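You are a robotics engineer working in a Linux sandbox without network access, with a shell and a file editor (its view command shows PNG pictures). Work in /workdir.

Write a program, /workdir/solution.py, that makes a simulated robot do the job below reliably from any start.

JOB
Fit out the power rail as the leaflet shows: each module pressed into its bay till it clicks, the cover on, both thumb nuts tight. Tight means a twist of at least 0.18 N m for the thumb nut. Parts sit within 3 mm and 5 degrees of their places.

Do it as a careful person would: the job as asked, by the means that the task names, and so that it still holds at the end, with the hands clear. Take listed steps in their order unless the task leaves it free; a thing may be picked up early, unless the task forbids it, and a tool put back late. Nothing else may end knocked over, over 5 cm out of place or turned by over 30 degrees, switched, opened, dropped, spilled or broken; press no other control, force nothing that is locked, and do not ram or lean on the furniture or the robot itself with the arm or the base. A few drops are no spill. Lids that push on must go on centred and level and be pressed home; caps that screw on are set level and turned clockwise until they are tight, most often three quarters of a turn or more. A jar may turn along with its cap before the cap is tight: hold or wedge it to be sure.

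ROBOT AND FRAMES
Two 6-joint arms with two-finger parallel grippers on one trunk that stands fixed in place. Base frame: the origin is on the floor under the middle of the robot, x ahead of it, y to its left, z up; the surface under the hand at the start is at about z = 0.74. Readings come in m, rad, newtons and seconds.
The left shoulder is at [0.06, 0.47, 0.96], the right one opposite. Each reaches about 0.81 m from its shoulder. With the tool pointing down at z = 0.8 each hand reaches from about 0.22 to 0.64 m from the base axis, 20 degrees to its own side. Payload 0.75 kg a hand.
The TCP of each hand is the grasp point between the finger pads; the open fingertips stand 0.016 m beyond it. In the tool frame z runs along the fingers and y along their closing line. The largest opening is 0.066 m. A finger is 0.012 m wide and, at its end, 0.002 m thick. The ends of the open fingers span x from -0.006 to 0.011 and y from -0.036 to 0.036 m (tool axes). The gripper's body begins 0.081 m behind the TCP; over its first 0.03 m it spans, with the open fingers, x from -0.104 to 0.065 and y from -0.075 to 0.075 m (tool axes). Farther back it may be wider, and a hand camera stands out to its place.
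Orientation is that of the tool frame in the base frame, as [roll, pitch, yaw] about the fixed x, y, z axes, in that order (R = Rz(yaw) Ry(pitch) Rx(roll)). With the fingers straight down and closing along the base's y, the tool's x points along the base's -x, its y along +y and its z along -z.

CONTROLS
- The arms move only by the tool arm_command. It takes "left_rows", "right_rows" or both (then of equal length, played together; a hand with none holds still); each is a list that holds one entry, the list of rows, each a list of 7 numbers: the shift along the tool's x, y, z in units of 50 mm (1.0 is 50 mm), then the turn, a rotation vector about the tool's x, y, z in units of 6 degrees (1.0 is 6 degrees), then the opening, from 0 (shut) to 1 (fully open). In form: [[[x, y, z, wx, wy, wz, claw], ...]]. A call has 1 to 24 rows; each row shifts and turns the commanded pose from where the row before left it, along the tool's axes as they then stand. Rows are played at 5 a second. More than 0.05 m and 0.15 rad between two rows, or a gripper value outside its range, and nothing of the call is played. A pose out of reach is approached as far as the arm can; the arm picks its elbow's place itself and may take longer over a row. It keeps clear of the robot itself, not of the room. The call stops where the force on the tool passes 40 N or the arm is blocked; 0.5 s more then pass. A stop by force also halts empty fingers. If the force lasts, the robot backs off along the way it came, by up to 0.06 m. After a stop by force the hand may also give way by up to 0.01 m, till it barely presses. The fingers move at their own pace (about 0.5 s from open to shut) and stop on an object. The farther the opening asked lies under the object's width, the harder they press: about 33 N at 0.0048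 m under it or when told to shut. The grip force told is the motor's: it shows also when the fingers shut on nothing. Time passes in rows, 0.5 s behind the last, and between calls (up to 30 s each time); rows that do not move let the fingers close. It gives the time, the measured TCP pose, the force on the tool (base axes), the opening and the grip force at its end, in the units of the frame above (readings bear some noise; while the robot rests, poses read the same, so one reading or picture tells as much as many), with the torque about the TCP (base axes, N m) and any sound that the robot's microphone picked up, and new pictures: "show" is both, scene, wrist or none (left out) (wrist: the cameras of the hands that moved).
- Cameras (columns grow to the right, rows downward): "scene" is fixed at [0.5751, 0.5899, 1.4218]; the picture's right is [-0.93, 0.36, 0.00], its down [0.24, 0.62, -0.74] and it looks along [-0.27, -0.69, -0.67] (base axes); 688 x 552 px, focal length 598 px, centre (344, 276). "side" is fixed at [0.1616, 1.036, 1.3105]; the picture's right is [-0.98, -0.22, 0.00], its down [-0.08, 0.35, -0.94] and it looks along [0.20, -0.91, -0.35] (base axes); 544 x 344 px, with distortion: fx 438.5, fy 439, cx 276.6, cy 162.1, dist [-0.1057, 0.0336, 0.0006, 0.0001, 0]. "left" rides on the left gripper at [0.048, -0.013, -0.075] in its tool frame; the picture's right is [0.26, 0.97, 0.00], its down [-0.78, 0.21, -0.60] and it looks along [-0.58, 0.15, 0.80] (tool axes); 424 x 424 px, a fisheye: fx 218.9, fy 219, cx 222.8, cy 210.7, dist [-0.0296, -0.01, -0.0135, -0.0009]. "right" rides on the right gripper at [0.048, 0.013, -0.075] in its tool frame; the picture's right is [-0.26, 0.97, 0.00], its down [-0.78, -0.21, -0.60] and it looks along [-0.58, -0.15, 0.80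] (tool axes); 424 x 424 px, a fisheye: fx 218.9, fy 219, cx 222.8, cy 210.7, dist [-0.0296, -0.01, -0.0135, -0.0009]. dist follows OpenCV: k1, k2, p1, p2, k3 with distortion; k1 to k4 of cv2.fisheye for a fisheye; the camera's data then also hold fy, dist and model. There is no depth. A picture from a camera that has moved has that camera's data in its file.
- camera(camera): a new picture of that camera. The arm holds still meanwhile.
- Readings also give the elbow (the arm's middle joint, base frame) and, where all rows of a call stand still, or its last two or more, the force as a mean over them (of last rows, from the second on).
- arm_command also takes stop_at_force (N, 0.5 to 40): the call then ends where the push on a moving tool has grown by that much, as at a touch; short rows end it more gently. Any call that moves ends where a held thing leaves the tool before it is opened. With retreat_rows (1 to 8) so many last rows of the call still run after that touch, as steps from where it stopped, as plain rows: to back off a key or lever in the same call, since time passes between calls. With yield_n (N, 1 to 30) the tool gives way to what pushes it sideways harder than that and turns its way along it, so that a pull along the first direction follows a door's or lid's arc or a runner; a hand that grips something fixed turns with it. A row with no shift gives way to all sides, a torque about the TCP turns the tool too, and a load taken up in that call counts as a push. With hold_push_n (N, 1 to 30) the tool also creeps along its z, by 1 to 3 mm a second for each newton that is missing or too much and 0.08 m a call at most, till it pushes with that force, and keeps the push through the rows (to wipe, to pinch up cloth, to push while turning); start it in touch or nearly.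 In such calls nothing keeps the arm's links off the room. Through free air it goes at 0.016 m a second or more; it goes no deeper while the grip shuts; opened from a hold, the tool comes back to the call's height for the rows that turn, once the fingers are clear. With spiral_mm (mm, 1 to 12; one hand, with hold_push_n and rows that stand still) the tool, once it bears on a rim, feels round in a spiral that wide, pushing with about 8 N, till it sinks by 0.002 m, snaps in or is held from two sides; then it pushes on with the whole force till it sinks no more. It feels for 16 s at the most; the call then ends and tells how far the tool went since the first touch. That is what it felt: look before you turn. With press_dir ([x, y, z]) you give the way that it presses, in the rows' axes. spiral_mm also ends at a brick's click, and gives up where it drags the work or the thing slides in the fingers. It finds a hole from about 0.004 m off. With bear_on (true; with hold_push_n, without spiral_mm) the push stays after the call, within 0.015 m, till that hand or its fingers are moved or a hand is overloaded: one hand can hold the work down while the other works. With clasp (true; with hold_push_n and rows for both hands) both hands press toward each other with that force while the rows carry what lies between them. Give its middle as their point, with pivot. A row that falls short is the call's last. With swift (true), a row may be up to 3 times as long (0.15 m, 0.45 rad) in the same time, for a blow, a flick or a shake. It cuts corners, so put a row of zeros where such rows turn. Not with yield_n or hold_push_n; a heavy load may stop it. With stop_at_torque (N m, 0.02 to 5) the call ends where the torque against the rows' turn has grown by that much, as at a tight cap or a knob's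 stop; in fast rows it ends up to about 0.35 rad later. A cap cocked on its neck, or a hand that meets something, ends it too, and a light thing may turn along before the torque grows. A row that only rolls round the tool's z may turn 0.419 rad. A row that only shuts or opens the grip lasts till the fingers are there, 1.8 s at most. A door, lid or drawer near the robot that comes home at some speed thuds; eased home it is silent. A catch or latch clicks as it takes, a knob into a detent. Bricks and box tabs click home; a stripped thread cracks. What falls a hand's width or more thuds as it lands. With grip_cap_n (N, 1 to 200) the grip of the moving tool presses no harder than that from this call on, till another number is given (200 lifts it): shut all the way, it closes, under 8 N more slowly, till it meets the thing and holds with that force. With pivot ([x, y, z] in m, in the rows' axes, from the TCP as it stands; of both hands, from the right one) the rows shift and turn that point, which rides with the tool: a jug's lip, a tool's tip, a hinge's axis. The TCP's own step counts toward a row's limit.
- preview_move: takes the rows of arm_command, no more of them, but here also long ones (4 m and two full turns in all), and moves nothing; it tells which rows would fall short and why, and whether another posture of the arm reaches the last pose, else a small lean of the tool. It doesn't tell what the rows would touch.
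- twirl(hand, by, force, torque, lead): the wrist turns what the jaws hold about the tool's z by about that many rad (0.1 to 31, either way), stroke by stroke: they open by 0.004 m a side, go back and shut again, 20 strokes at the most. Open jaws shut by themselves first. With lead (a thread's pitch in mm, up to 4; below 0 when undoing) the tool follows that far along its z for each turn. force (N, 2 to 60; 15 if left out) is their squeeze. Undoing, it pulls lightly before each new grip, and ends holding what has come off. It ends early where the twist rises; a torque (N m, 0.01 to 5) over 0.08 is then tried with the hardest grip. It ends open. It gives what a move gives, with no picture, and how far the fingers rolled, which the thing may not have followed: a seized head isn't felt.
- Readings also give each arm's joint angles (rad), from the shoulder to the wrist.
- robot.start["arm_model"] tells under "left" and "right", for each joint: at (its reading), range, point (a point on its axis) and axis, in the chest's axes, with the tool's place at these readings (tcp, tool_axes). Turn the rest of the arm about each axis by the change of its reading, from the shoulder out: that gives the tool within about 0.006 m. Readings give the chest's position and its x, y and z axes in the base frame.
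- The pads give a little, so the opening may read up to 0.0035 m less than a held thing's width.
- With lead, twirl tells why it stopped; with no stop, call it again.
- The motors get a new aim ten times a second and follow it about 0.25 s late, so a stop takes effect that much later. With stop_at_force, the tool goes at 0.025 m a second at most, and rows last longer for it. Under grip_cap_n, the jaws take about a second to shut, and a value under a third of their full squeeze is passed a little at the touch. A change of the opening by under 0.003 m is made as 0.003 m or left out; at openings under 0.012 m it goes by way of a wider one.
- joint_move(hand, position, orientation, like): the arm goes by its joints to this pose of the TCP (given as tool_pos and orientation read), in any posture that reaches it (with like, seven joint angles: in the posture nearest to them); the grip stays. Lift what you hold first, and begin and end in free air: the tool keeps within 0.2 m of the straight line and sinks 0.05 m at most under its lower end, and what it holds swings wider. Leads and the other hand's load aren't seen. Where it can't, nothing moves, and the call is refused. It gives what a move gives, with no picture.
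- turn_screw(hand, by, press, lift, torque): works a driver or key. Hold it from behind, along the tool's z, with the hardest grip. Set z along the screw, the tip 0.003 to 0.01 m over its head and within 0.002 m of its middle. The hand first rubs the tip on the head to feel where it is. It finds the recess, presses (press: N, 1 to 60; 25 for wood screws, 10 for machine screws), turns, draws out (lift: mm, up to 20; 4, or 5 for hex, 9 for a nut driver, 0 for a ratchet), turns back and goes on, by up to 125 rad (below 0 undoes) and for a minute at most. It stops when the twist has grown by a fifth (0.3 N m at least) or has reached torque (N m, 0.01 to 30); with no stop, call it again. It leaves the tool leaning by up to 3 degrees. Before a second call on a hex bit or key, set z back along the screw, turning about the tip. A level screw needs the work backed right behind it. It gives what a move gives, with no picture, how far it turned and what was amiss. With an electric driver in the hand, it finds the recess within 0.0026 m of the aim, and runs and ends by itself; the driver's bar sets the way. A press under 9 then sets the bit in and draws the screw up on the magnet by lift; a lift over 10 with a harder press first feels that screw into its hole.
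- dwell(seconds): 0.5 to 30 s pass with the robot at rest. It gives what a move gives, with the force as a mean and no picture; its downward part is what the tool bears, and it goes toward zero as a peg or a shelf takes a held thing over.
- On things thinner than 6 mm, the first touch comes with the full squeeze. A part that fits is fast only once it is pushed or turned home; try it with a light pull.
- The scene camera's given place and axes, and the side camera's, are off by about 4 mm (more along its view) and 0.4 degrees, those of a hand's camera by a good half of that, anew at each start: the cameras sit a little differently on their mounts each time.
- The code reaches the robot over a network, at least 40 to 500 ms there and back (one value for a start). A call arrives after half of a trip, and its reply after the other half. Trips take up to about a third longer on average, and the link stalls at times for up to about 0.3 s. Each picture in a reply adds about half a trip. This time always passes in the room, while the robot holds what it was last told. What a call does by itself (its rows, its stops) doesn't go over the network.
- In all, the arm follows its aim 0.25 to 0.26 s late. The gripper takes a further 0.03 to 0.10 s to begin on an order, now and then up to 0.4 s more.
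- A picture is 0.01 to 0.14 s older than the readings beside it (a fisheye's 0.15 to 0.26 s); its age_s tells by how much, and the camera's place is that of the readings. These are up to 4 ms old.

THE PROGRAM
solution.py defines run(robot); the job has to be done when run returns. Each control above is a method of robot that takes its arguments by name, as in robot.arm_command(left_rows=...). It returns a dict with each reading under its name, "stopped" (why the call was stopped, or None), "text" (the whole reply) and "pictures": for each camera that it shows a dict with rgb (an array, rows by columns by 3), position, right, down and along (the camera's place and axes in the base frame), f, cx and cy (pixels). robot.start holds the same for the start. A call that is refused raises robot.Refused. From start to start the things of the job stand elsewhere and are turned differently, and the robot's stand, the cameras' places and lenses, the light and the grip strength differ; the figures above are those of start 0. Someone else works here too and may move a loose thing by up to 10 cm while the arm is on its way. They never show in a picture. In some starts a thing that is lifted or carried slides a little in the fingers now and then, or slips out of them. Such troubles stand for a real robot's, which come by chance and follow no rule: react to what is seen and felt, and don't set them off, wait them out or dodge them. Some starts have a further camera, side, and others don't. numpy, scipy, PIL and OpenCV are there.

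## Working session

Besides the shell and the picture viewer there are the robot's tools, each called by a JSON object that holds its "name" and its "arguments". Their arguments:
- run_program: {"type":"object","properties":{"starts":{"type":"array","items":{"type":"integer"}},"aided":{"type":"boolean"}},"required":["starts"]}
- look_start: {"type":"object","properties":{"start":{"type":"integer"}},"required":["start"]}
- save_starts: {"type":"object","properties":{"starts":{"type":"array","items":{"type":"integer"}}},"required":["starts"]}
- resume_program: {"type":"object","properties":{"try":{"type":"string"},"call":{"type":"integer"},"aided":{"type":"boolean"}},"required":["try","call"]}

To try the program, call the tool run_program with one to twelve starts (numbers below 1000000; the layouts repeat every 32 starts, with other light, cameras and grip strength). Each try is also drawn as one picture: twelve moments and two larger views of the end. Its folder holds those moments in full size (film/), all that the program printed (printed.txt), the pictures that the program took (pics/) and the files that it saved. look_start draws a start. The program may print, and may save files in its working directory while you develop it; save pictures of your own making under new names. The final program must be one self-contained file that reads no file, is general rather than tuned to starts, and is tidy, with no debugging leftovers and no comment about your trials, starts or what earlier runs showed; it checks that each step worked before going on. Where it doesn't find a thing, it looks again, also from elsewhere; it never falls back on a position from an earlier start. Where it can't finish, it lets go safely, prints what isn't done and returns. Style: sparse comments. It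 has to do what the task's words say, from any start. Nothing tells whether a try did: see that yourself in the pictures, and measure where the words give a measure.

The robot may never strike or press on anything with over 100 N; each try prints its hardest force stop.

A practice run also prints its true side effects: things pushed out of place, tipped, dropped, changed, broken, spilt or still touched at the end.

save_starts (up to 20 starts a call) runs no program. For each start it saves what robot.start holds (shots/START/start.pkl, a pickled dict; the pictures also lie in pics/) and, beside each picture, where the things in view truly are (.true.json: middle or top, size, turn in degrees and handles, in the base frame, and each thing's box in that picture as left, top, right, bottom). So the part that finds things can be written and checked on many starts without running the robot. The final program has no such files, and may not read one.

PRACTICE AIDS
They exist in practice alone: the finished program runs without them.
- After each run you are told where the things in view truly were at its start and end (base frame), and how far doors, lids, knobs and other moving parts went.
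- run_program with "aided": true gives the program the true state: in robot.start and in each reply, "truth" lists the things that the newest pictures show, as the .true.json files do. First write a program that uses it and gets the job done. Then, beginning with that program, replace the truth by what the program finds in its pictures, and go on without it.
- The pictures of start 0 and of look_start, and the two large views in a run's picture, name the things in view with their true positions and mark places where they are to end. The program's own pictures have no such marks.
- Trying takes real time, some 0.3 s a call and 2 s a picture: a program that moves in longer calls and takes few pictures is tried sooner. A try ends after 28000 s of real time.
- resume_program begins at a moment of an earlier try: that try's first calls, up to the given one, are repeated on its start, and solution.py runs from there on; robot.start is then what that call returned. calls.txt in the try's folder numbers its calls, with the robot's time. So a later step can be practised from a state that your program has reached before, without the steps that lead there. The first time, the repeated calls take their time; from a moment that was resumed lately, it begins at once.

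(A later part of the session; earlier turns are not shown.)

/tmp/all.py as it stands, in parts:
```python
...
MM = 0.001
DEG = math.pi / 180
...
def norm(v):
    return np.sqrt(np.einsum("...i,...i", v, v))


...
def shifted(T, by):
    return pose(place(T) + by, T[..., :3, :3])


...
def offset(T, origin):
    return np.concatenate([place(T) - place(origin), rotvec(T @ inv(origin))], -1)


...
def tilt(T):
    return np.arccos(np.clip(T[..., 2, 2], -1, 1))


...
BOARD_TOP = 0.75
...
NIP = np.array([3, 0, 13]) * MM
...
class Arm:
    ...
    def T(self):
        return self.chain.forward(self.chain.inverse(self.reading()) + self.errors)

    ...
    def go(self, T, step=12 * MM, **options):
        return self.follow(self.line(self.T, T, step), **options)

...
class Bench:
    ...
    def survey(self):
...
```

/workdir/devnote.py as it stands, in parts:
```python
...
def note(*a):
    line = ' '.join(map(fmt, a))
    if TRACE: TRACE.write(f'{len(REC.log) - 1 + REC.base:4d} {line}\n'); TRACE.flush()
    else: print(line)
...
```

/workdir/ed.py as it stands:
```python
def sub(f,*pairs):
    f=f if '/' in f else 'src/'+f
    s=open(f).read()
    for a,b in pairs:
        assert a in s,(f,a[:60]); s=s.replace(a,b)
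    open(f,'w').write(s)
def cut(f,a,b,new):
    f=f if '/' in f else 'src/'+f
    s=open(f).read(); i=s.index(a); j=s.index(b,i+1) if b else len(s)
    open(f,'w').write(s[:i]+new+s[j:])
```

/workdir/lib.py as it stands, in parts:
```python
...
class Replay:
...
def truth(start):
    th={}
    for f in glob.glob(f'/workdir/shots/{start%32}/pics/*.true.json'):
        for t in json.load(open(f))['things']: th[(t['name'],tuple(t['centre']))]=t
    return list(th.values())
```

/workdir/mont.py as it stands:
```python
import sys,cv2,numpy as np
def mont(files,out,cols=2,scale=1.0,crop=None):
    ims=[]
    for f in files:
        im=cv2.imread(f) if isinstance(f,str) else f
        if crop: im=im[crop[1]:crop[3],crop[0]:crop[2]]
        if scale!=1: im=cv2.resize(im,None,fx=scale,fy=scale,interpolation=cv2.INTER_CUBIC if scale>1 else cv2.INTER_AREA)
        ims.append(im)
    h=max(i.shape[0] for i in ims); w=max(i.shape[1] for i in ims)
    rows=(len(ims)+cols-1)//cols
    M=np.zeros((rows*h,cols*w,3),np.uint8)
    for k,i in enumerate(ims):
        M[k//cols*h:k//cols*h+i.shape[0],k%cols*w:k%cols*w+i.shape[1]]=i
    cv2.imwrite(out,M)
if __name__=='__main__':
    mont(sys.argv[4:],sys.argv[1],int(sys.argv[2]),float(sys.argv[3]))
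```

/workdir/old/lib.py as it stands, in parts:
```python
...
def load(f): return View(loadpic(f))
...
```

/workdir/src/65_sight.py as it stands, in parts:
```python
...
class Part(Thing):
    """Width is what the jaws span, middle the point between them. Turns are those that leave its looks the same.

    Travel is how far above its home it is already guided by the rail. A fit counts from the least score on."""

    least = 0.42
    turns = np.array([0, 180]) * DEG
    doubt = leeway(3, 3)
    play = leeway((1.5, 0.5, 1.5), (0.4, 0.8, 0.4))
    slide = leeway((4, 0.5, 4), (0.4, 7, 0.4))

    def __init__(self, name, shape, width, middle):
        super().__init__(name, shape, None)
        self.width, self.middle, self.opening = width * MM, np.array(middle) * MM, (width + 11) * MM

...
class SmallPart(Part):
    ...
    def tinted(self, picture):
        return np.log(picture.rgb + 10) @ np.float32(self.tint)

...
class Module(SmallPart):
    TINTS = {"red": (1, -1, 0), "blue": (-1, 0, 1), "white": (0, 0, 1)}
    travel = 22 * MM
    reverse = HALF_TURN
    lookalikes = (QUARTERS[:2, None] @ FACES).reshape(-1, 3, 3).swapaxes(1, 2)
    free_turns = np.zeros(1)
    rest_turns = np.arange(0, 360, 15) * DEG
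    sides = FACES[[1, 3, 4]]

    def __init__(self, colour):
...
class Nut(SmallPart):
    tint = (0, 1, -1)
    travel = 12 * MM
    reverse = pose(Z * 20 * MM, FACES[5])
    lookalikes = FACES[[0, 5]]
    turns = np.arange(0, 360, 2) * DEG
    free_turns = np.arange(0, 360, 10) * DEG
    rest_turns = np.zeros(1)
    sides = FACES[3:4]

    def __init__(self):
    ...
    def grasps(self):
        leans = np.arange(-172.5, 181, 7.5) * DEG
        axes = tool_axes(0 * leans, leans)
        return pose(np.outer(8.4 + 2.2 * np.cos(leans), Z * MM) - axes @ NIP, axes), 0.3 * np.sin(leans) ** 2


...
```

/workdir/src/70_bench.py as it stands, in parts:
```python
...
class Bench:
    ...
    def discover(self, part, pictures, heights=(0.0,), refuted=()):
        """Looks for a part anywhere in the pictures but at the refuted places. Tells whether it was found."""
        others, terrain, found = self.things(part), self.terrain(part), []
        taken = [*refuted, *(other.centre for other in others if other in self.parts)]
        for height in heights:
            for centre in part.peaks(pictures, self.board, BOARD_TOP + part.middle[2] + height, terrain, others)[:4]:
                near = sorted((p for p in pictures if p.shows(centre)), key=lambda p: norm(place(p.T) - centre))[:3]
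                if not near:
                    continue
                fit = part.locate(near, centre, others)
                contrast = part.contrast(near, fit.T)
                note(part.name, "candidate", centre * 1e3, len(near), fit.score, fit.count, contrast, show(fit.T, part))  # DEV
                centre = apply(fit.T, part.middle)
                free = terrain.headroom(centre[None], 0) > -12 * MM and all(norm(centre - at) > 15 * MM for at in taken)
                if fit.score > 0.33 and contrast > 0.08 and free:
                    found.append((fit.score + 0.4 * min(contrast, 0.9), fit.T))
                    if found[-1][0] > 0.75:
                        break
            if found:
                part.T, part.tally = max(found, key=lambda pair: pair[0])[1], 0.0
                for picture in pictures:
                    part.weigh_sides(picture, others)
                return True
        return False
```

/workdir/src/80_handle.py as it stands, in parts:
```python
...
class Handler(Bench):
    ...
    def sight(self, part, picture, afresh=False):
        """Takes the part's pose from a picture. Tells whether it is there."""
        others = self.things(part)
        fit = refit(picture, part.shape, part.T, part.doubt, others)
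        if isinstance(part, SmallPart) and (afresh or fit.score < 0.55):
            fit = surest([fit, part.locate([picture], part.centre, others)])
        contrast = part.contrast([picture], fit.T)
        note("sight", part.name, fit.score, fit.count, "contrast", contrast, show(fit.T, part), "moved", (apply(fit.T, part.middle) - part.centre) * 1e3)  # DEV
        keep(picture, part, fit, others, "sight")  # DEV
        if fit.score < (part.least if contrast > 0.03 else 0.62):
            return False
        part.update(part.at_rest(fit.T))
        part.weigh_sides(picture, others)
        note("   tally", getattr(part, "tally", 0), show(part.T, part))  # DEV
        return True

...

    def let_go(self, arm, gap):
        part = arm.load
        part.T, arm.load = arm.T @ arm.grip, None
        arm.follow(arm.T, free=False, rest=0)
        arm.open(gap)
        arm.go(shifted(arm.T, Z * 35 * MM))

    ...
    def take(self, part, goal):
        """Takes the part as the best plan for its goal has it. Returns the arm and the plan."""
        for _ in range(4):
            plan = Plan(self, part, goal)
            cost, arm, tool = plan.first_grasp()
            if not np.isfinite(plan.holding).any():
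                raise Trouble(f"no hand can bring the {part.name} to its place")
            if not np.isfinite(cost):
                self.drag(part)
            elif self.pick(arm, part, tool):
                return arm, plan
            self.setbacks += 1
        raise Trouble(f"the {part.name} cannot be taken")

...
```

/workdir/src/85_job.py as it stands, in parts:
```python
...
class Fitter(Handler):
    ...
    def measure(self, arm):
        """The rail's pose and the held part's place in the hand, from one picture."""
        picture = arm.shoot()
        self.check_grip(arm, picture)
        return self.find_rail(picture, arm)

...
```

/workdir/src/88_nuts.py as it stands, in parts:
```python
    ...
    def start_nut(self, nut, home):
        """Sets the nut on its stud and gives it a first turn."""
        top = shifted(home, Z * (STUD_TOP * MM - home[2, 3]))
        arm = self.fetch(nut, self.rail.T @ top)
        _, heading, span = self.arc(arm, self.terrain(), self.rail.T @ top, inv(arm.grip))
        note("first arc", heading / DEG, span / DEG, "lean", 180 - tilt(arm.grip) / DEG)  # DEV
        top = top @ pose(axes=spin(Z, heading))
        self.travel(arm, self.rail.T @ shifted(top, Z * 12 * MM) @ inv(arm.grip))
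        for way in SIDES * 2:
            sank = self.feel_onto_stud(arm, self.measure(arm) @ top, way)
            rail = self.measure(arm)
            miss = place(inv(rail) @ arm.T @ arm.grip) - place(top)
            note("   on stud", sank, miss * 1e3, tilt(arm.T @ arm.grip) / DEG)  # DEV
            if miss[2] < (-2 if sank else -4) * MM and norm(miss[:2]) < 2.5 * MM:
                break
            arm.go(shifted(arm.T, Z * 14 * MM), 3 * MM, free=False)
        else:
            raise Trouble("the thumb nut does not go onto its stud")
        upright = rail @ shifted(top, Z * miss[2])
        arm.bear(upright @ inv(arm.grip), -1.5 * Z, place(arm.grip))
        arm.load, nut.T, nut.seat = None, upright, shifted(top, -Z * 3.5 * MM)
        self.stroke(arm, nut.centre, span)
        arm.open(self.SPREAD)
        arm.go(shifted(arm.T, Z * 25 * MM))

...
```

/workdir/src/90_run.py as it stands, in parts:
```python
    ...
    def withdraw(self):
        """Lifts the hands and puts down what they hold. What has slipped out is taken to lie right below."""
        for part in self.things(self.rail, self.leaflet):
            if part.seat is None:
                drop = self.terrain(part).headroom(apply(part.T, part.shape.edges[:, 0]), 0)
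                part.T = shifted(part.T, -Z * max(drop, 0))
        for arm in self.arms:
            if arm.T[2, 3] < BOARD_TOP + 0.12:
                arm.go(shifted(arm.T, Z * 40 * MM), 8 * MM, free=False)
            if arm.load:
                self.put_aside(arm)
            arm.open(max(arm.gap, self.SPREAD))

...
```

```bash
cd /workdir && ls runs/027_start76 | head -20; ls runs/027_start76/pics | head -5; ls shots | tr '\n' ' '; cat lib.py devnote.py dev.py; sed -n 1,25p sweep.py
```

```text
calls.txt
ck_done1.pkl
ck_done2.pkl
ck_done3.pkl
ck_done4.pkl
ck_done5.pkl
ck_done6.pkl
ck_done7.pkl
ck_survey.pkl
film
film.png
kept.pkl
log.pkl
pics
printed.txt
solution.py
trace.txt
000_left.json
000_left.png
000_right.json
000_right.png
000_scene.json
0 1 10 11 12 13 14 15 16 17 18 19 2 20 21 22 23 24 25 26 27 28 29 3 30 31 4 5 6 7 8 9 import glob,json,pickle,sys,time,os
open('/tmp/all.py','w').write(''.join(open(_f).read() for _f in sorted(glob.glob('/workdir/src/*.py')))); exec(compile(open('/tmp/all.py').read(),'/tmp/all.py','exec'))
from mont import mont
np.set_printoptions(precision=2,suppress=True,linewidth=200)
U=np.array([1e3]*3+[1/DEG]*3)
exec(open('/workdir/devnote.py').read())
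def loadpic(f):
    d=json.load(open(f.replace('.png','.json'))); d['rgb']=cv2.imread(f)[:,:,::-1].copy(); return d
def logpics(run):
    return [e for e in pickle.load(open(run+'/log.pkl','rb')) if e['tag'].startswith('pic')]
def read(r,h): return pose(r[h+'_tool_pos'],Rotation.from_euler('xyz',r[h+'_orientation']).as_matrix())
class O:
    def __init__(s,shape,T): s.shape,s.T=shape,T
def draw(p,items,scale=2,crop=None,others=(),gamma=1,mask=True):
    im=cv2.resize(np.uint8(255*(p.rgb[:,:,::-1].clip(0,255)/255)**gamma),None,fx=scale,fy=scale,interpolation=cv2.INTER_CUBIC)
    if mask: cv2.drawContours(im,cv2.findContours(cv2.resize(p.mask,None,fx=scale,fy=scale,interpolation=0),cv2.RETR_LIST,cv2.CHAIN_APPROX_SIMPLE)[0],-1,(0,160,255),1)
    for sh,T in items:
        e=p.visible(sh,T,[O(*o) for o in items if o[1] is not T]+list(others))
        if not len(e): continue
        at,n=p.trace(e,T); off,st=p.steps(at,n,e[:,3],2)
        for a,o,s in zip(at,off,st):
            c=(0,255,0) if abs(o)<0.7 and s>0.3 else (255,0,255)
            cv2.circle(im,tuple(np.round(((a+0.5)*scale-0.5)*16).astype(int)),16,c,-1,cv2.LINE_AA,4)
    if crop is not None:
        u,v,r=crop; im=cv2.getRectSubPix(im,(int(2*r*scale),)*2,(float(u*scale),float(v*scale)))
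    return im
def bundle(build,g,free,obs,reaches=(5,4,3,3,2,2,2,1.5,1.5),slack=[.02]*3+[.1]*3):
    """obs: [picture,T,key,others]; build(g,key) -> shape with the same number of points"""
    g=dict(g); n=len(free)
    for reach in reaches:
        blocks=[]; cache={}
        for p,T,key,others in obs:
            if key not in cache: cache[key]=build(g,key),[build({**g,k:g[k]+0.02},key) for k in free]
            sh,shs=cache[key]
            eye=apply(inv(T),place(p.T)); al=sh.outline(eye); e=p.visible(sh,T,others)
            ix=[int(np.argmin(np.abs(al-r).sum((1,2)))) for r in e]
            J,off,tr=p.equations(e,T,reach)
            def dd(s):
                o=s.outline(eye)
                return (((o[ix][:,0]-e[:,0])@T[:3,:3].T)*J[:,:3]).sum(1)/0.02 if len(o)==len(al) else np.zeros(len(e))
            blocks.append((J,np.stack([dd(s) for s in shs],1),off,tr))
        dg=np.zeros(n); dp=[np.zeros(6) for _ in obs]
        for it in range(4):
            A=np.eye(n)/4; b=np.zeros(n); keep=[]; res=[]
            for (J,Jg,off,tr),d in zip(blocks,dp):
                miss=off-J@d-Jg@dg; w=tr/(1+(miss/(0.4*reach))**2)**2; res.append(miss[tr>.5])
                Hpp=np.linalg.inv((J.T*w)@J+np.diag(1/np.square(slack))); Hpg=(J.T*w)@Jg; bp=(J.T*w)@off
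                A+=(Jg.T*w)@Jg-Hpg.T@Hpp@Hpg; b+=(Jg.T*w)@off-Hpg.T@Hpp@bp; keep.append((Hpp,Hpg,bp))
            dg=np.linalg.solve(A,b); dp=[H@(bp-Hg@dg) for H,Hg,bp in keep]
        for k,d in zip(free,dg): g[k]+=d
        for o,d in zip(obs,dp): o[1]=nudged(o[1],d)
    sd=np.sqrt(np.diag(np.linalg.inv(A)))*.4
    print('median miss',np.median(np.abs(np.concatenate(res))))
    print(', '.join(f'{k}={g[k]:.2f}({s:.2f})' for k,s in zip(free,sd)))
    return g
class End(BaseException): pass
class Replay:
    class Refused(Exception): pass
    def __init__(s,run,verbose=False):
        s.log=pickle.load(open(f'/workdir/runs/{run}/log.pkl','rb')); s.i=0; s.start=s.fat(s.log[0][2])
    @staticmethod
    def fat(r):
        r=dict(r); r['pictures']={k:{**p,'rgb':cv2.imdecode(p['rgb'],1)} for k,p in r['pictures'].items()}; return r
    def __getattr__(s,name):
        if name.startswith('__'): raise AttributeError(name)
        def call(**kw):
            if name=='camera':
                while s.i+1<len(s.log) and s.log[s.i+1][0]!='camera': s.i+=1
            if s.i+1>=len(s.log): raise End()
            if s.log[s.i+1][0]!=name: return s.fat([e for e in s.log[:s.i+1] if e[0]!='camera'][-1][2])
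            s.i+=1; return s.fat(s.log[s.i][2])
        return call
def truth(start):
    th={}
    for f in glob.glob(f'/workdir/shots/{start%32}/pics/*.true.json'):
        for t in json.load(open(f))['things']: th[(t['name'],tuple(t['centre']))]=t
    return list(th.values())
def fmt(a):
    if isinstance(a, (float, np.floating)): return f'{a:.2f}'
    if isinstance(a, np.ndarray): return '[' + ' '.join(f'{v:.2f}' if abs(v) < 10 else f'{v:.1f}' for v in a.ravel()) + ']'
    return str(a)
TRACE = None
def note(*a):
    line = ' '.join(map(fmt, a))
    if TRACE: TRACE.write(f'{len(REC.log) - 1 + REC.base:4d} {line}\n'); TRACE.flush()
    else: print(line)
def show(T, part=None):
    c = apply(T, part.middle) if part else place(T)
    return f'({c[0]*1e3:.1f} {c[1]*1e3:.1f} {c[2]*1e3:.1f} tilt {tilt(T)/DEG:.1f} yaw {math.atan2(T[1,0],T[0,0])/DEG:.1f})'
KEPT = []
def with_modules(n): return RAIL.joined(*[(MODULES[c], np.array([x, 0, FLOOR + 1]) * MM) for c, x in list(zip(ORDER, BAYS))[:n]]) if n else RAIL
def kind(t):
    if t.shape is CLOSED: return 'closed'
    if t.name == 'rail': return 'rail' + str((len(t.shape.boxes) - len(RAIL.boxes)) // 2 or '')
    return next((n for n, s in {**MODULES, 'nut': NUT, 'cover': COVER}.items() if s is t.shape), t.name)
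def keep(picture, part, fit, others, tag):
    if TRACE: KEPT.append(dict(call=len(REC.log) - 1, tag=tag, kind=kind(part), T=fit.T, score=fit.score, cam=picture.T, tool=picture.tool, mask=cv2.imencode('.png', picture.mask)[1],
        others=[(kind(o), o.T) for o in others]))


# ---- development harness
import pickle, time, traceback, os, sys
np.set_printoptions(precision=2, suppress=True, linewidth=200)
U = np.array([1e3] * 3 + [1 / DEG] * 3)
exec(open('/workdir/devnote.py').read())
class Recorder:
    def __init__(s, robot):
        s.robot, s.start, s.Refused, s.log, s.t = robot, robot.start, robot.Refused, [], time.time()
        s.log.append(('start', {}, s.slim(robot.start))); s.inside = s.base = 0
    def slim(s, r):
        r = dict(r)
        r['pictures'] = {k: {**p, 'rgb': cv2.imencode('.png', np.asarray(p['rgb']))[1]} for k, p in r.get('pictures', {}).items() if k in ('left', 'right')}
        return r
    def __getattr__(s, name):
        if name.startswith('__'): raise AttributeError(name)
        def call(**kw):
            t = time.time(); r = getattr(s.robot, name)(**kw); s.inside += time.time() - t
            s.log.append((name, kw, s.slim(r)))
            if name == 'camera' and r.get('truth'):
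                note('  TRUE', *[f"{t['name'][-6:]} {t.get('centre')} {t.get('yaw'), t.get('tilt')}" for t in r['truth'] if t['name'] in ('thumb nut', 'power rail')])
            if r.get('stopped'): note('  STOP', r['stopped'][:200])
            for l in r.get('text', '').split('\n'):
                if not l.startswith(('left', 'right', 'clock', 'chest')) and 'stops so far' not in l and l.strip() and name != 'camera' and l not in str(r.get('stopped')): note('  TEXT', l[:200])
            return r
        return call
def checkpoint(b, label):
    d = dict(closed=b.rail.shape is CLOSED, fitted=4 - sum(isinstance(p, Module) for p in b.parts), call=len(REC.log) - 1 + REC.base, start={k: v for k, v in REC.start.items() if k != 'pictures'}, pics=REC.log[0][2]['pictures'], board=b.board,
             things=[{k: v for k, v in vars(t).items() if k != 'shape'} for t in (b.rail, b.cover, b.leaflet, *b.parts)],
             arms=[{**{k: v for k, v in vars(a).items() if k not in ('robot', 'chain', 'load', 'reply')}, 'reply': {k: v for k, v in a.reply.items() if k != 'pictures'},
                    'load': a.load and [b.cover, *b.parts].index(a.load) + 1} for a in b.arms])
    pickle.dump(d, open(f'ck_{label}.pkl', 'wb')); note('CHECKPOINT', label)
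def restore(cls, robot, file):
    d = pickle.load(open('/workdir/runs/' + file, 'rb'))
    robot.start = {**d['start'], 'pictures': {k: {**p, 'rgb': cv2.imdecode(p['rgb'], 1)} for k, p in d['pics'].items()}}; robot.base = d['call']
    robot.log[0] = ('start', {}, robot.slim(robot.start))
    b = cls(robot); b.board = d['board']
    things = [Thing('', CLOSED if d.get('closed') else RAIL, None), Cover(), Thing('', LEAFLET, None)] + [Nut() if 'nut' in t['name'] else Module(t['name'].split()[0]) for t in d['things'][3:]]
    for t, v in zip(things, d['things']): vars(t).update(v)
    if not d.get('closed'): things[0].shape = with_modules(d.get('fitted', 0))
    b.rail, b.cover, b.leaflet, *b.parts = things
    for a, v in zip(b.arms, d['arms']): vars(a).update(v); a.load = v['load'] and [b.cover, *b.parts][v['load'] - 1]
    return b
_run = run
def run(robot):
    global REC, TRACE
    REC = Recorder(robot); TRACE = open('trace.txt', 'w')
    try: _run(REC)
    except Exception: print(traceback.format_exc()[-900:]); note(traceback.format_exc())
    print('calls', len(REC.log) - 1, 'pictures', sum(e[0] == 'camera' for e in REC.log), 'real', round(time.time() - REC.t), 'in calls', round(REC.inside), 'cpu', round(time.process_time()), 'clock', [e[2]['clock'] for e in REC.log if 'clock' in e[2]][-1])
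    pickle.dump(REC.log, open('log.pkl', 'wb')); pickle.dump(KEPT, open('kept.pkl', 'wb'))
def resume(cls, robot, run, label, call):
    """The checkpoint's knowledge, with the arms as they are after the given call."""
    b = restore(cls, robot, f'{run}/ck_{label}.pkl'); robot.base = call
    log = pickle.load(open(f'/workdir/runs/{run}/log.pkl', 'rb'))[:call + 1]
    for a in b.arms:
        a.reply = log[0][2]; a.command = a.reading()
        for n, kw, r in log[1:]:
            if n == 'camera': continue
            a.reply = {k: v for k, v in r.items() if k != 'pictures'}
            for row in kw.get(a.side + '_rows', [[]])[0]:
                a.command = a.command @ pose(np.array(row[:3]) * .05, rot(np.array(row[3:6]) * 6 * DEG)); a.claw = row[6]
            if r['stopped'] and a.side + '_rows' in kw: a.command = a.reading()
    return b
from lib import *
import lib; lib.note=lambda *a:None
R=Replay('023_start1')
def setup(n,turn=0):
    b=Fitter(R); th=truth(n); b.parts=[]
    g=lambda name:[t for t in th if t['name']==name][0]
    b.rail=Thing('rail',RAIL,pose(np.array(g('power rail')['centre'][:2]+[.75]),QUARTERS[3])); b.board=b.rail.T@pose(BOARD_AT); b.cover.T=b.rail.T@pose(COVER_AT)
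    b.leaflet=Thing('leaflet',LEAFLET,b.board@pose(.17*Y))
    for t in th:
        if 'module' in t['name']:
            p=Module(t['name'].split()[0]); p.T=p.poses(np.array(t['centre']),spin(Z,t['yaw']*DEG))
        elif 'nut' in t['name']:
            p=Nut(); A=spin(Z,t['yaw']*DEG+turn)@spin(X,t['tilt']*DEG); p.T=pose(np.array(t['centre'])-A[:,2]*.008,A)
        else: continue
        b.parts.append(p)
    return b
def chain(b,p,goal):
    out=[]
    for _ in range(5):
        plan=Plan(b,p,goal); c,arm,tool=plan.first_grasp()
        out.append(f'{arm.side[0]}{c:.1f}')
        if not np.isfinite(c): return ' '.join(out)+' FAIL'
        arm.load,arm.grip=p,inv(tool)@p.T
        ok=plan.arrives(arm); T=plan.best_rest(arm)[1]; arm.load=None
        if ok: return ' '.join(out)
```

```bash
cd /workdir && python3 - <<'E'
from ed import *
sub('65_sight.py',('    least = 0.42\n','    least = 0.48\n'))
sub('80_handle.py',('(part.least if contrast > 0.03 else 0.62)','part.least + 0.07 * (contrast < 0.03)'))
sub('85_job.py',('''        for _ in range(4):
            rail = self.measure(arm)
            distance''','''        for _ in range(4 if part.tally > 0.2 else 2):
            rail = self.measure(arm)
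            distance'''))
sub('88_nuts.py',('''            if miss[2] < (-2 if sank else -4) * MM and norm(miss[:2]) < 2.5 * MM:
                break
            arm.go(shifted(arm.T, Z * 14 * MM), 3 * MM, free=False)
''','''            if miss[2] < (-2 if sank else -4) * MM and norm(miss[:2]) < (5 if sank else 3) * MM:
                break
            if not self.lift(arm, 14 * MM):
                break
'''))
sub('80_handle.py',('''    def let_go(self, arm, gap):''','''    def lift(self, arm, height):
        """Tells whether the hand came up; if not, what it holds is fast."""
        below = arm.T
        arm.go(shifted(below, Z * height), height / 5, free=False)
        note("   lift", offset(arm.T, below) * U, arm.force)  # DEV
        return arm.T[2, 3] > below[2, 3] + 0.3 * height

    def let_go(self, arm, gap):'''))
sub('90_run.py',('''            if arm.T[2, 3] < BOARD_TOP + 0.12:
                arm.go(shifted(arm.T, Z * 40 * MM), 8 * MM, free=False)
''','''            if arm.T[2, 3] < BOARD_TOP + 0.12 and not self.lift(arm, 40 * MM) and arm.load:
                self.let_go(arm, arm.load.opening)
'''))
sub('65_sight.py',('''axes @ NIP, axes), 0.3 * np.sin(leans) ** 2''','''axes @ NIP, axes), 0.3 * np.sin(leans) ** 2 + 0.4 * (leans > 40 * DEG)'''))
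E
cat > surv.py <<'E'
"""surv.py runs... : replays the survey and compares with the layouts' truth"""
from lib import *
import lib
lines=[]; lib.note=lambda *a:lines.append(' '.join(map(fmt,a)))
for run in sys.argv[1:]:
    run=os.path.basename(run); lines.clear(); b=Fitter(Replay(run)); t0=time.time()
    try: b.survey()
    except (End,Trouble) as e: print(run,'ended',repr(e)); continue
    th=truth(int(run.split('start')[1])); out=[]
    for p in b.parts:
        if p.T is None: out.append(p.name[:3]+' NONE'); continue
        c=[t for t in th if t['name'].split()[0]==p.name.split()[0]]
        d=min(norm(np.array(t['centre'])-p.centre) for t in c); out.append(f'{p.name[:3]} {d*1e3:.0f}/{tilt(p.T)/DEG:.0f}')
    print(run,*out,f'{time.time()-t0:.0f}s',sep='  ')
    if len(sys.argv)==2: print(*[l for l in lines if 'rib' not in l and 'boss' not in l and 'surp' not in l],sep='\n')
E
(python3 surv.py runs/027_* > v/s1.txt &  python3 surv.py runs/024_* runs/025_* > v/s2.txt; wait); cat v/s1.txt v/s2.txt
```

```text
027_start71  blu 4/0  red 5/1  whi 4/1  whi 6/12  thu 6/2  thu 7/4  12s
027_start73  blu 5/0  red 6/16  whi 3/12  whi 4/0  thu 4/2  thu 5/1  11s
027_start74  blu 4/1  red 7/0  whi 7/1  whi 6/1  thu 6/90  thu 4/158  11s
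027_start76  blu 5/0  red 4/0  whi 4/1  whi NONE  thu 5/7  thu 5/3  12s
027_start85  blu 2/0  red 4/13  whi 4/1  whi 5/14  thu 2/3  thu 5/2  12s
027_start86  blu 9/20  red 4/1  whi 2/1  whi 7/0  thu 3/2  thu 8/1  12s
024_start33  blu 5/11  red 3/1  whi 5/1  whi 5/0  thu 5/3  thu 4/10  12s
024_start37  blu 6/0  red 6/0  whi 7/0  whi 6/1  thu 6/1  thu 6/37  11s
024_start39  blu 4/0  red 4/1  whi 5/1  whi 5/12  thu 5/3  thu 6/2  12s
024_start56  blu 4/1  red 4/0  whi 6/12  whi 4/1  thu 4/2  thu 8/161  12s
025_start35  blu 5/0  red 6/18  whi 5/15  whi 6/1  thu 5/2  thu 5/175  13s
025_start65  blu 4/11  red 2/1  whi 4/1  whi 4/0  thu 4/5  thu 3/7  13s
025_start69  blu 6/1  red 5/1  whi 7/1  whi 5/2  thu 5/6  thu 5/37  14s
025_start88  blu 4/1  red 4/0  whi 6/12  whi 3/1  thu 4/2  thu 4/149  15s
```

```bash
cd /workdir && python3 surv.py runs/027_start76 | cut -c1-150; grep -h "candidate" runs/02[457]*/trace.txt | awk '$1<30' | wc -l
```

```text
027_start76  blu 5/0  red 4/0  whi 4/1  whi NONE  thu 5/8  thu 5/3  15s
kit right 0.83 520.23
kit right 0.78 277.85
kit right 0.75 244.12
kit right 0.78 101.04
kit left 0.79 527.36
kit left 0.71 278.58
kit left 0.71 259.14
kit left 0.70 122.11
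blue module candidate [580.4 234.1 773.0] 3 0.71 221.76 1.03 (585.4 234.7 772.3 tilt 0.5 yaw -59.4)
red module candidate [517.2 -290.0 773.0] 3 0.74 268.94 0.81 (523.9 -297.7 773.6 tilt 0.4 yaw -84.0)
white module candidate [412.5 201.9 773.0] 3 0.69 184.74 0.59 (410.5 197.6 773.5 tilt 0.6 yaw -0.8)
white module candidate [329.3 -366.2 773.0] 3 0.28 101.94 0.11 (345.5 -381.7 760.8 tilt 168.6 yaw -89.9)
white module candidate [636.8 -29.8 773.0] 3 0.45 61.99 0.35 (658.1 -20.0 766.5 tilt 149.9 yaw 179.9)
white module candidate [669.3 -377.7 773.0] 3 0.21 88.39 0.11 (687.3 -385.3 755.2 tilt 172.8 yaw -179.9)
thumb nut candidate [428.4 253.9 760.0] 3 0.75 67.92 0.62 (427.0 252.9 758.3 tilt 7.6 yaw -30.7)
thumb nut candidate [381.0 -146.2 760.0] 3 0.75 60.25 0.53 (379.0 -138.5 749.3 tilt 3.3 yaw -94.9)
94
```

```bash
cd /workdir && python3 - <<'E'
from ed import *
sub('65_sight.py',('return np.log(picture.rgb + 10) @ np.float32(self.tint)','return (np.log(picture.rgb + 10) @ np.float32(self.tint).T).min(-1)'),
('TINTS = {"red": (1, -1, 0), "blue": (-1, 0, 1), "white": (0, 0, 1)}','TINTS = {"red": [(1, -1, 0)], "blue": [(-1, 0, 1)], "white": np.eye(3)}'),
('    tint = (0, 1, -1)\n','    tint = [(0, 1, -1)]\n'))
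sub('70_bench.py',('if fit.score > 0.33 and contrast > 0.08 and free:','if free and (fit.score > 0.33 and contrast > 0.08 or fit.score > 0.6 and contrast > -0.15):'))
E
(python3 surv.py runs/027_* > v/s1.txt &  python3 surv.py runs/024_* runs/025_* > v/s2.txt; wait); cat v/s1.txt v/s2.txt; ./build.sh exp/whole.py
```

```text
027_start71  blu 4/0  red 5/1  whi 4/1  whi 6/12  thu 6/2  thu 7/4  16s
027_start73  blu 5/0  red 6/16  whi 3/12  whi 4/0  thu 4/2  thu 5/1  14s
027_start74  blu 4/1  red 7/0  whi 7/1  whi 6/1  thu 6/90  thu 4/158  16s
027_start76  blu 5/0  red 4/0  whi 4/1  whi NONE  thu 5/7  thu 5/3  19s
027_start85  blu 2/0  red 4/13  whi 4/1  whi 5/14  thu 2/3  thu 5/2  15s
027_start86  blu 9/20  red 4/1  whi 2/1  whi 7/0  thu 3/2  thu 8/1  17s
024_start33  blu 5/11  red 3/1  whi 5/1  whi 5/0  thu 5/3  thu 4/10  17s
024_start37  blu 6/0  red 6/0  whi 7/0  whi 6/1  thu 6/1  thu 6/37  14s
024_start39  blu 4/0  red 4/1  whi 5/1  whi 5/12  thu 5/3  thu 6/2  18s
024_start56  blu 4/1  red 4/1  whi 6/12  whi 4/1  thu 4/2  thu 8/163  18s
025_start35  blu 5/0  red 6/18  whi 5/14  whi 7/0  thu 5/1  thu 5/175  14s
025_start65  blu 5/11  red 2/1  whi 4/1  whi 5/0  thu 4/5  thu 4/7  16s
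025_start69  blu 6/1  red 5/1  whi 7/1  whi 5/2  thu 5/5  thu 5/37  15s
025_start88  blu 4/0  red 4/0  whi 6/12  whi 3/1  thu 4/2  thu 3/168  16s
2274 solution.py
```

{"name": "run_program", "arguments": {"starts": [66,72,75,77,78,82,91,95]}}

```text
start 66: the program ran to its end; ended at 487 s after 266 calls; force stops 0; side effects: none; picture: runs/028_start66/film.png
truly, at the start (base frame, m): rail cover middle [0.435, 0.015, 0.766], turned -90.0 degrees; red switch module middle [0.607, -0.187, 0.771], turned 117.0 degrees; white mains module middle [0.587, 0.211, 0.773], turned -111.0 degrees; white mains module middle [0.41, -0.23, 0.773], turned 178.0 degrees; blue charging module middle [0.368, 0.296, 0.769], turned -102.0 degrees; thumb nut middle [0.531, 0.336, 0.75], turned 81.0 degrees; thumb nut middle [0.481, -0.211, 0.758], turned -80.0 degrees; power rail board middle [0.493, 0.015, 0.751], turned -90.0 degrees; power rail middle [0.553, 0.015, 0.781], turned -90.0 degrees; filler cap middle [0.408, -0.392, 0.748], turned 90.0 degrees; gauge cap middle [0.483, -0.392, 0.766], turned 90.0 degrees
truly, at the end (base frame, m): rail cover middle [0.435, 0.015, 0.766], turned -90.0 degrees; red switch module middle [0.553, 0.092, 0.781], turned -90.0 degrees; white mains module middle [0.554, 0.041, 0.794], turned -90.0 degrees; white mains module middle [0.41, -0.23, 0.773], turned 178.0 degrees; blue charging module middle [0.368, 0.296, 0.769], turned -102.0 degrees; thumb nut middle [0.531, 0.336, 0.75], turned 82.0 degrees; thumb nut middle [0.481, -0.211, 0.758], turned -80.0 degrees; purple cutting middle [0.394, -0.472, 0.794], turned 170.0 degrees; filler cap middle [0.408, -0.392, 0.748], turned 90.0 degrees; green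 cutting middle [0.46, -0.472, 0.794], turned 90.0 degrees; gauge cap middle [0.483, -0.392, 0.766], turned 90.0 degrees; purple cutting middle [0.526, -0.472, 0.794], turned -110.0 degrees; cutting block middle [0.493, -0.472, 0.75], turned -90.0 degrees; green cutting middle [0.592, -0.472, 0.794], turned -30.0 degrees; propagator deck middle [0.388, -0.712, 0.753], turned -90.0 degrees; plant dome middle [0.583, -0.592, 0.786], turned 90.0 degrees
Trying again, as the white module is not in its bay.
Trying again, as no hand can press there.
Trying again, as no hand can press there.
Trying again, as no hand can press there.
Trying again, as no hand can press there.
Trying again, as the white module cannot be taken.
Trying again, as no hand can press there.
Stopped, as no hand can press there. Not done: the white module of bay 2, the white module of bay 3, the blue module of bay 4, the cover, the left thumb nut, the right thumb nut.
calls 266 pictures 64 real 620 in calls 542 cpu 64 clock 486.5

start 72: the program ran to its end; ended at 1689 s after 988 calls; force stops 2, the hardest at 40 N; side effects: none; picture: runs/028_start72/film.png
truly, at the start (base frame, m): rail cover middle [0.385, -0.035, 0.766], turned -90.0 degrees; red switch module middle [0.565, -0.307, 0.769], turned 130.0 degrees; white mains module middle [0.534, 0.156, 0.773], turned 7.0 degrees; white mains module middle [0.322, -0.301, 0.77], turned -122.0 degrees; blue charging module middle [0.498, 0.245, 0.773], turned 33.0 degrees; thumb nut middle [0.325, 0.161, 0.753], turned -90.0 degrees; thumb nut middle [0.343, -0.211, 0.758], turned -68.0 degrees; power rail board middle [0.443, -0.035, 0.751], turned -90.0 degrees; power rail middle [0.503, -0.035, 0.781], turned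 -90.0 degrees; gauge cap middle [0.433, -0.442, 0.766], turned 90.0 degrees; filler cap middle [0.358, -0.442, 0.748], turned 90.0 degrees; power rail leaflet middle [0.735, -0.043, 0.873], turned -89.0 degrees
truly, at the end (base frame, m): rail cover middle [0.495, -0.035, 0.8], turned -87.0 degrees; red switch module middle [0.493, 0.042, 0.781], turned -87.0 degrees; white mains module middle [0.495, -0.009, 0.781], turned -87.0 degrees; white mains module middle [0.498, -0.06, 0.781], turned -87.0 degrees; blue charging module middle [0.5, -0.111, 0.781], turned -87.0 degrees; thumb nut middle [0.489, 0.089, 0.812], turned -59.0 degrees; thumb nut middle [0.501, -0.159, 0.812], turned 20.0 degrees; purple cutting middle [0.344, -0.522, 0.794], turned 170.0 degrees; filler cap middle [0.358, -0.442, 0.748], turned 90.0 degrees; green cutting middle [0.41, -0.522, 0.794], turned 90.0 degrees; gauge cap middle [0.433, -0.442, 0.766], turned 90.0 degrees; purple cutting middle [0.476, -0.522, 0.794], turned -110.0 degrees; cutting block middle [0.443, -0.522, 0.75], turned -90.0 degrees; green cutting middle [0.542, -0.522, 0.794], turned -30.0 degrees; plant dome middle [0.533, -0.642, 0.786], turned 90.0 degrees; propagator deck middle [0.338, -0.762, 0.753], turned -90.0 degrees
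Trying again, as the white module does not go into its bay.
Trying again, as the cover slipped out.
Trying again, as the thumb nut cannot be taken.
Trying again, as the thumb nut slipped out.
Trying again, as the thumb nut is not on its stud.
Trying again, as the rail is not where it was.
The modules are home, the cover is on and both thumb nuts are tight.
calls 988 pictures 143 real 2425 in calls 2314 cpu 100 clock 1688.9

start 75: the program ran to its end; ended at 1263 s after 703 calls; force stops 0; side effects: none; picture: runs/028_start75/film.png
truly, at the start (base frame, m): rail cover middle [0.435, -0.135, 0.766], turned -90.0 degrees; red switch module middle [0.593, -0.328, 0.773], turned -133.0 degrees; white mains module middle [0.517, 0.08, 0.773], turned -109.0 degrees; white mains module middle [0.399, -0.351, 0.773], turned 48.0 degrees; blue charging module middle [0.432, 0.058, 0.773], turned -6.0 degrees; thumb nut middle [0.583, 0.146, 0.758], turned -49.0 degrees; thumb nut middle [0.503, -0.316, 0.758], turned -156.0 degrees; power rail board middle [0.493, -0.135, 0.751], turned -90.0 degrees; power rail middle [0.553, -0.135, 0.781], turned -90.0 degrees; gauge cap middle [0.483, -0.542, 0.766], turned 90.0 degrees; filler cap middle [0.408, -0.542, 0.748], turned 90.0 degrees
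truly, at the end (base frame, m): rail cover middle [0.542, -0.135, 0.8], turned -88.0 degrees; red switch module middle [0.54, -0.059, 0.781], turned -88.0 degrees; white mains module middle [0.542, -0.11, 0.781], turned -88.0 degrees; white mains module middle [0.544, -0.161, 0.781], turned -88.0 degrees; blue charging module middle [0.546, -0.212, 0.781], turned -88.0 degrees; thumb nut middle [0.537, -0.012, 0.812], turned -109.0 degrees; thumb nut middle [0.547, -0.259, 0.812], turned 67.0 degrees; filler cap middle [0.408, -0.542, 0.748], turned 90.0 degrees; purple cutting middle [0.394, -0.622, 0.794], turned 170.0 degrees; gauge cap middle [0.483, -0.542, 0.766], turned 90.0 degrees; green cutting middle [0.46, -0.622, 0.794], turned 90.0 degrees; purple cutting middle [0.526, -0.622, 0.794], turned -110.0 degrees; cutting block middle [0.493, -0.622, 0.75], turned -90.0 degrees; teal t-shirt middle [0.499, 0.66, 0.742], its own corners (two of the hem, then the upper outer ends) [[0.239, 0.478, 0.742], [0.239, 0.842, 0.743], [0.626, 0.935, 0.743], [0.626, 0.386, 0.743]], the middle of its top edge [0.723, 0.66, 0.742], 100% lying open; power rail board middle [0.494, -0.135, 0.751], turned -90.0 degrees; green cutting middle [0.592, -0.622, 0.794], turned -30.0 degrees
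The modules are home, the cover is on and both thumb nuts are tight.
calls 703 pictures 105 real 1957 in calls 1892 cpu 52 clock 1263.2

start 77: the program ran to its end; ended at 1496 s after 854 calls; force stops 0; side effects: none; picture: runs/028_start77/film.png
truly, at the start (base frame, m): rail cover middle [0.385, 0.065, 0.766], turned -90.0 degrees; red switch module middle [0.572, -0.191, 0.768], turned -162.0 degrees; white mains module middle [0.53, 0.294, 0.773], turned -64.0 degrees; white mains module middle [0.415, -0.181, 0.773], turned 77.0 degrees; blue charging module middle [0.437, 0.368, 0.773], turned 97.0 degrees; thumb nut middle [0.427, 0.268, 0.758], turned -19.0 degrees; thumb nut middle [0.488, -0.255, 0.75], turned 81.0 degrees; power rail board middle [0.443, 0.065, 0.751], turned -90.0 degrees; power rail middle [0.503, 0.065, 0.781], turned -90.0 degrees; power rail leaflet middle [0.729, 0.109, 0.873], turned -89.0 degrees; filler cap middle [0.358, -0.342, 0.748], turned 90.0 degrees; gauge cap middle [0.433, -0.342, 0.766], turned 90.0 degrees
truly, at the end (base frame, m): rail cover middle [0.497, 0.067, 0.8], turned -91.0 degrees; red switch module middle [0.501, 0.143, 0.781], turned -92.0 degrees; white mains module middle [0.499, 0.092, 0.781], turned -92.0 degrees; white mains module middle [0.497, 0.041, 0.781], turned -92.0 degrees; blue charging module middle [0.496, -0.01, 0.781], turned -92.0 degrees; thumb nut middle [0.501, 0.191, 0.812], turned 155.0 degrees; thumb nut middle [0.493, -0.057, 0.812], turned -135.0 degrees; purple cutting middle [0.344, -0.422, 0.794], turned 170.0 degrees; green cutting middle [0.41, -0.422, 0.794], turned 90.0 degrees; filler cap middle [0.358, -0.342, 0.748], turned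 90.0 degrees; gauge cap middle [0.433, -0.342, 0.766], turned 90.0 degrees; purple cutting middle [0.476, -0.422, 0.794], turned -110.0 degrees; cutting block middle [0.443, -0.422, 0.75], turned -90.0 degrees; green cutting middle [0.542, -0.422, 0.794], turned -30.0 degrees; plant dome middle [0.533, -0.542, 0.786], turned 90.0 degrees; propagator deck middle [0.338, -0.662, 0.753], turned -90.0 degrees
Trying again, as the red module slipped out.
Trying again, as the white module does not go into its bay.
Trying again, as the white module does not go into its bay.
Trying again, as the white module slipped out.
Trying again, as the blue module slipped out.
Trying again, as the thumb nut slipped out.
The modules are home, the cover is on and both thumb nuts are tight.
calls 854 pictures 124 real 2279 in calls 2191 cpu 75 clock 1495.5

start 78: the program ran to its end; ended at 1190 s after 636 calls; force stops 0; side effects: none; picture: runs/028_start78/film.png
truly, at the start (base frame, m): rail cover middle [0.435, 0.065, 0.766], turned -90.0 degrees; red switch module middle [0.621, -0.17, 0.768], turned -104.0 degrees; white mains module middle [0.459, 0.251, 0.773], turned -105.0 degrees; white mains module middle [0.424, -0.158, 0.773], turned -168.0 degrees; blue charging module middle [0.515, 0.352, 0.773], turned 24.0 degrees; thumb nut middle [0.442, 0.326, 0.758], turned -67.0 degrees; thumb nut middle [0.516, -0.167, 0.758], turned -170.0 degrees; power rail board middle [0.493, 0.065, 0.751], turned -90.0 degrees; power rail middle [0.553, 0.065, 0.781], turned -90.0 degrees; filler cap middle [0.408, -0.342, 0.748], turned 90.0 degrees; gauge cap middle [0.483, -0.342, 0.766], turned 90.0 degrees; purple cutting middle [0.394, -0.422, 0.794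], turned 170.0 degrees; green cutting middle [0.46, -0.422, 0.794], turned 90.0 degrees; purple cutting middle [0.526, -0.422, 0.794], turned -110.0 degrees
truly, at the end (base frame, m): rail cover middle [0.55, 0.066, 0.8], turned -92.0 degrees; red switch module middle [0.553, 0.143, 0.781], turned -92.0 degrees; white mains module middle [0.552, 0.092, 0.781], turned -92.0 degrees; white mains module middle [0.551, 0.041, 0.781], turned -92.0 degrees; blue charging module middle [0.549, -0.01, 0.781], turned -92.0 degrees; thumb nut middle [0.553, 0.19, 0.812], turned 94.0 degrees; thumb nut middle [0.547, -0.058, 0.812], turned 148.0 degrees; purple cutting middle [0.394, -0.422, 0.794], turned 170.0 degrees; green cutting middle [0.46, -0.422, 0.794], turned 90.0 degrees; filler cap middle [0.408, -0.342, 0.748], turned 90.0 degrees; gauge cap middle [0.483, -0.342, 0.766], turned 90.0 degrees; purple cutting middle [0.526, -0.422, 0.794], turned -110.0 degrees; cutting block middle [0.493, -0.422, 0.75], turned -90.0 degrees; green cutting middle [0.592, -0.422, 0.794], turned -30.0 degrees; propagator deck middle [0.388, -0.662, 0.753], turned -90.0 degrees; plant dome middle [0.583, -0.542, 0.786], turned 90.0 degrees
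The modules are home, the cover is on and both thumb nuts are tight.
calls 636 pictures 92 real 1834 in calls 1776 cpu 47 clock 1189.9

start 82: the program ran to its end; ended at 1290 s after 651 calls; force stops 0; side effects: none; picture: runs/028_start82/film.png
truly, at the start (base frame, m): rail cover middle [0.385, -0.085, 0.766], turned -90.0 degrees; red switch module middle [0.316, -0.326, 0.769], turned -26.0 degrees; white mains module middle [0.475, 0.165, 0.773], turned -128.0 degrees; white mains module middle [0.435, -0.353, 0.773], turned -11.0 degrees; blue charging module middle [0.372, 0.147, 0.773], turned -80.0 degrees; thumb nut middle [0.341, 0.22, 0.757], turned 32.0 degrees; thumb nut middle [0.323, -0.121, 0.748], turned -32.0 degrees; power rail board middle [0.443, -0.085, 0.751], turned -90.0 degrees; power rail middle [0.503, -0.085, 0.781], turned -90.0 degrees
truly, at the end (base frame, m): rail cover middle [0.497, -0.085, 0.8], turned -89.0 degrees; red switch module middle [0.497, -0.008, 0.781], turned -90.0 degrees; white mains module middle [0.498, -0.059, 0.781], turned -90.0 degrees; white mains module middle [0.498, -0.11, 0.781], turned -90.0 degrees; blue charging module middle [0.498, -0.161, 0.781], turned -90.0 degrees; thumb nut middle [0.496, 0.039, 0.812], turned -157.0 degrees; thumb nut middle [0.497, -0.209, 0.812], turned 127.0 degrees; filler cap middle [0.358, -0.492, 0.748], turned 90.0 degrees; purple cutting middle [0.344, -0.572, 0.794], turned 170.0 degrees; gauge cap middle [0.433, -0.492, 0.766], turned 90.0 degrees; green cutting middle [0.41, -0.572, 0.794], turned 90.0 degrees; purple cutting middle [0.476, -0.572, 0.794], turned -110.0 degrees; cutting block middle [0.443, -0.572, 0.75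], turned -90.0 degrees; green cutting middle [0.542, -0.572, 0.794], turned -30.0 degrees; teal t-shirt middle [0.449, 0.71, 0.742], its own corners (two of the hem, then the upper outer ends) [[0.189, 0.528, 0.742], [0.189, 0.892, 0.743], [0.576, 0.985, 0.743], [0.576, 0.436, 0.743]], the middle of its top edge [0.673, 0.71, 0.742], 100% lying open; power rail board middle [0.443, -0.086, 0.751], turned -90.0 degrees
The modules are home, the cover is on and both thumb nuts are tight.
calls 651 pictures 88 real 1922 in calls 1857 cpu 49 clock 1289.7

start 91: the program ran to its end; ended at 1967 s after 969 calls; force stops 0; side effects: rail nut on the floor; picture: runs/028_start91/film.png
truly, at the start (base frame, m): rail cover middle [0.435, -0.135, 0.766], turned -90.0 degrees; red switch module middle [0.571, -0.332, 0.773], turned -176.0 degrees; white mains module middle [0.551, 0.166, 0.773], turned 118.0 degrees; white mains module middle [0.494, -0.407, 0.773], turned 120.0 degrees; blue charging module middle [0.44, 0.169, 0.773], turned 84.0 degrees; thumb nut middle [0.378, 0.166, 0.75], turned 25.0 degrees; thumb nut middle [0.495, -0.258, 0.758], turned 96.0 degrees; power rail board middle [0.493, -0.135, 0.751], turned -90.0 degrees; power rail middle [0.553, -0.135, 0.781], turned -90.0 degrees
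truly, at the end (base frame, m): rail cover middle [0.537, -0.136, 0.8], turned -85.0 degrees; red switch module middle [0.532, -0.059, 0.782], turned -85.0 degrees; white mains module middle [0.536, -0.11, 0.782], turned -85.0 degrees; white mains module middle [0.541, -0.161, 0.781], turned -85.0 degrees; blue charging module middle [0.545, -0.212, 0.782], turned -85.0 degrees; thumb nut middle [-1.44, -1.935, 0.013], turned -16.0 degrees; thumb nut middle [0.527, -0.012, 0.812], turned 158.0 degrees; filler cap middle [0.408, -0.542, 0.748], turned 90.0 degrees; purple cutting middle [0.394, -0.622, 0.794], turned 170.0 degrees; gauge cap middle [0.478, -0.535, 0.766], turned 92.0 degrees; green cutting middle [0.46, -0.622, 0.795], turned 90.0 degrees; purple cutting middle [0.526, -0.622, 0.794], turned -110.0 degrees; cutting block middle [0.493, -0.622, 0.75], turned -90.0 degrees; power rail board middle [0.488, -0.136, 0.751], turned -89.0 degrees; teal t-shirt middle [0.499, 0.66, 0.742], its own corners (two of the hem, then the upper outer ends) [[0.239, 0.478, 0.742], [0.239, 0.842, 0.743], [0.626, 0.935, 0.743], [0.626, 0.386, 0.743]], the middle of its top edge [0.723, 0.66, 0.742], 100% lying open; green cutting middle [0.592, -0.622, 0.794], turned -30.0 degrees
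Trying again, as the white module slipped out.
Trying again, as the white module slipped out.
Trying again, as the thumb nut slipped out.
Trying again, as the thumb nut slipped out.
Trying again, as no hand can press there.
Trying again, as the thumb nut cannot be taken.
Trying again, as the thumb nut cannot be taken.
Trying again, as the thumb nut cannot be taken.
Trying again, as the thumb nut cannot be taken.
Trying again, as no hand can press there.
Trying again, as no hand can press there.
Trying again, as no hand can press there.
Trying again, as no hand can press there.
Stopped, as no hand can press there. Not done: the right thumb nut.
calls 969 pictures 208 real 2410 in calls 2213 cpu 184 clock 1967.2

start 95: the program ran to its end; ended at 552 s after 260 calls; force stops 0; side effects: none; picture: runs/028_start95/film.png
truly, at the start (base frame, m): rail cover middle [0.385, -0.035, 0.766], turned -90.0 degrees; red switch module middle [0.396, -0.306, 0.773], turned 0.0 degrees; white mains module middle [0.534, 0.216, 0.773], turned -101.0 degrees; white mains module middle [0.479, -0.307, 0.773], turned -98.0 degrees; blue charging module middle [0.35, 0.157, 0.773], turned -77.0 degrees; thumb nut middle [0.563, 0.068, 0.748], turned -113.0 degrees; thumb nut middle [0.328, -0.247, 0.75], turned 99.0 degrees; power rail board middle [0.443, -0.035, 0.751], turned -90.0 degrees; power rail middle [0.503, -0.035, 0.781], turned -90.0 degrees; gauge cap middle [0.433, -0.442, 0.766], turned 90.0 degrees; filler cap middle [0.358, -0.442, 0.748], turned 90.0 degrees; power rail leaflet middle [0.706, -0.055, 0.873], turned -90.0 degrees; green cutting middle [0.41, -0.522, 0.794], turned 90.0 degrees; purple cutting middle [0.344, -0.522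, 0.794], turned 170.0 degrees; purple cutting middle [0.476, -0.522, 0.794], turned -110.0 degrees; cutting block middle [0.443, -0.522, 0.75], turned -90.0 degrees
truly, at the end (base frame, m): rail cover middle [0.503, -0.035, 0.8], turned -90.0 degrees; red switch module middle [0.504, 0.042, 0.782], turned -90.0 degrees; white mains module middle [0.504, -0.01, 0.781], turned -90.0 degrees; white mains module middle [0.504, -0.061, 0.782], turned -90.0 degrees; blue charging module middle [0.504, -0.112, 0.782], turned -90.0 degrees; thumb nut middle [0.563, 0.068, 0.748], turned -113.0 degrees; thumb nut middle [0.328, -0.247, 0.75], turned 99.0 degrees; purple cutting middle [0.344, -0.522, 0.794], turned 170.0 degrees; filler cap middle [0.358, -0.442, 0.748], turned 90.0 degrees; green cutting middle [0.41, -0.522, 0.794], turned 90.0 degrees; gauge cap middle [0.433, -0.442, 0.766], turned 90.0 degrees; purple cutting middle [0.476, -0.522, 0.794], turned -110.0 degrees; cutting block middle [0.443, -0.522, 0.75], turned -90.0 degrees; green cutting middle [0.542, -0.522, 0.794], turned -30.0 degrees; plant dome middle [0.533, -0.642, 0.786], turned 90.0 degrees; propagator deck middle [0.338, -0.762, 0.753], turned -90.0 degrees
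Trying again, as no hand can press there.
Trying again, as no hand can press there.
Trying again, as no hand can press there.
Trying again, as no hand can press there.
Trying again, as no hand can press there.
Trying again, as no hand can press there.
Trying again, as no hand can press there.
Stopped, as no hand can press there. Not done: the left thumb nut, the right thumb nut.
calls 260 pictures 58 real 624 in calls 568 cpu 44 clock 552.1
```

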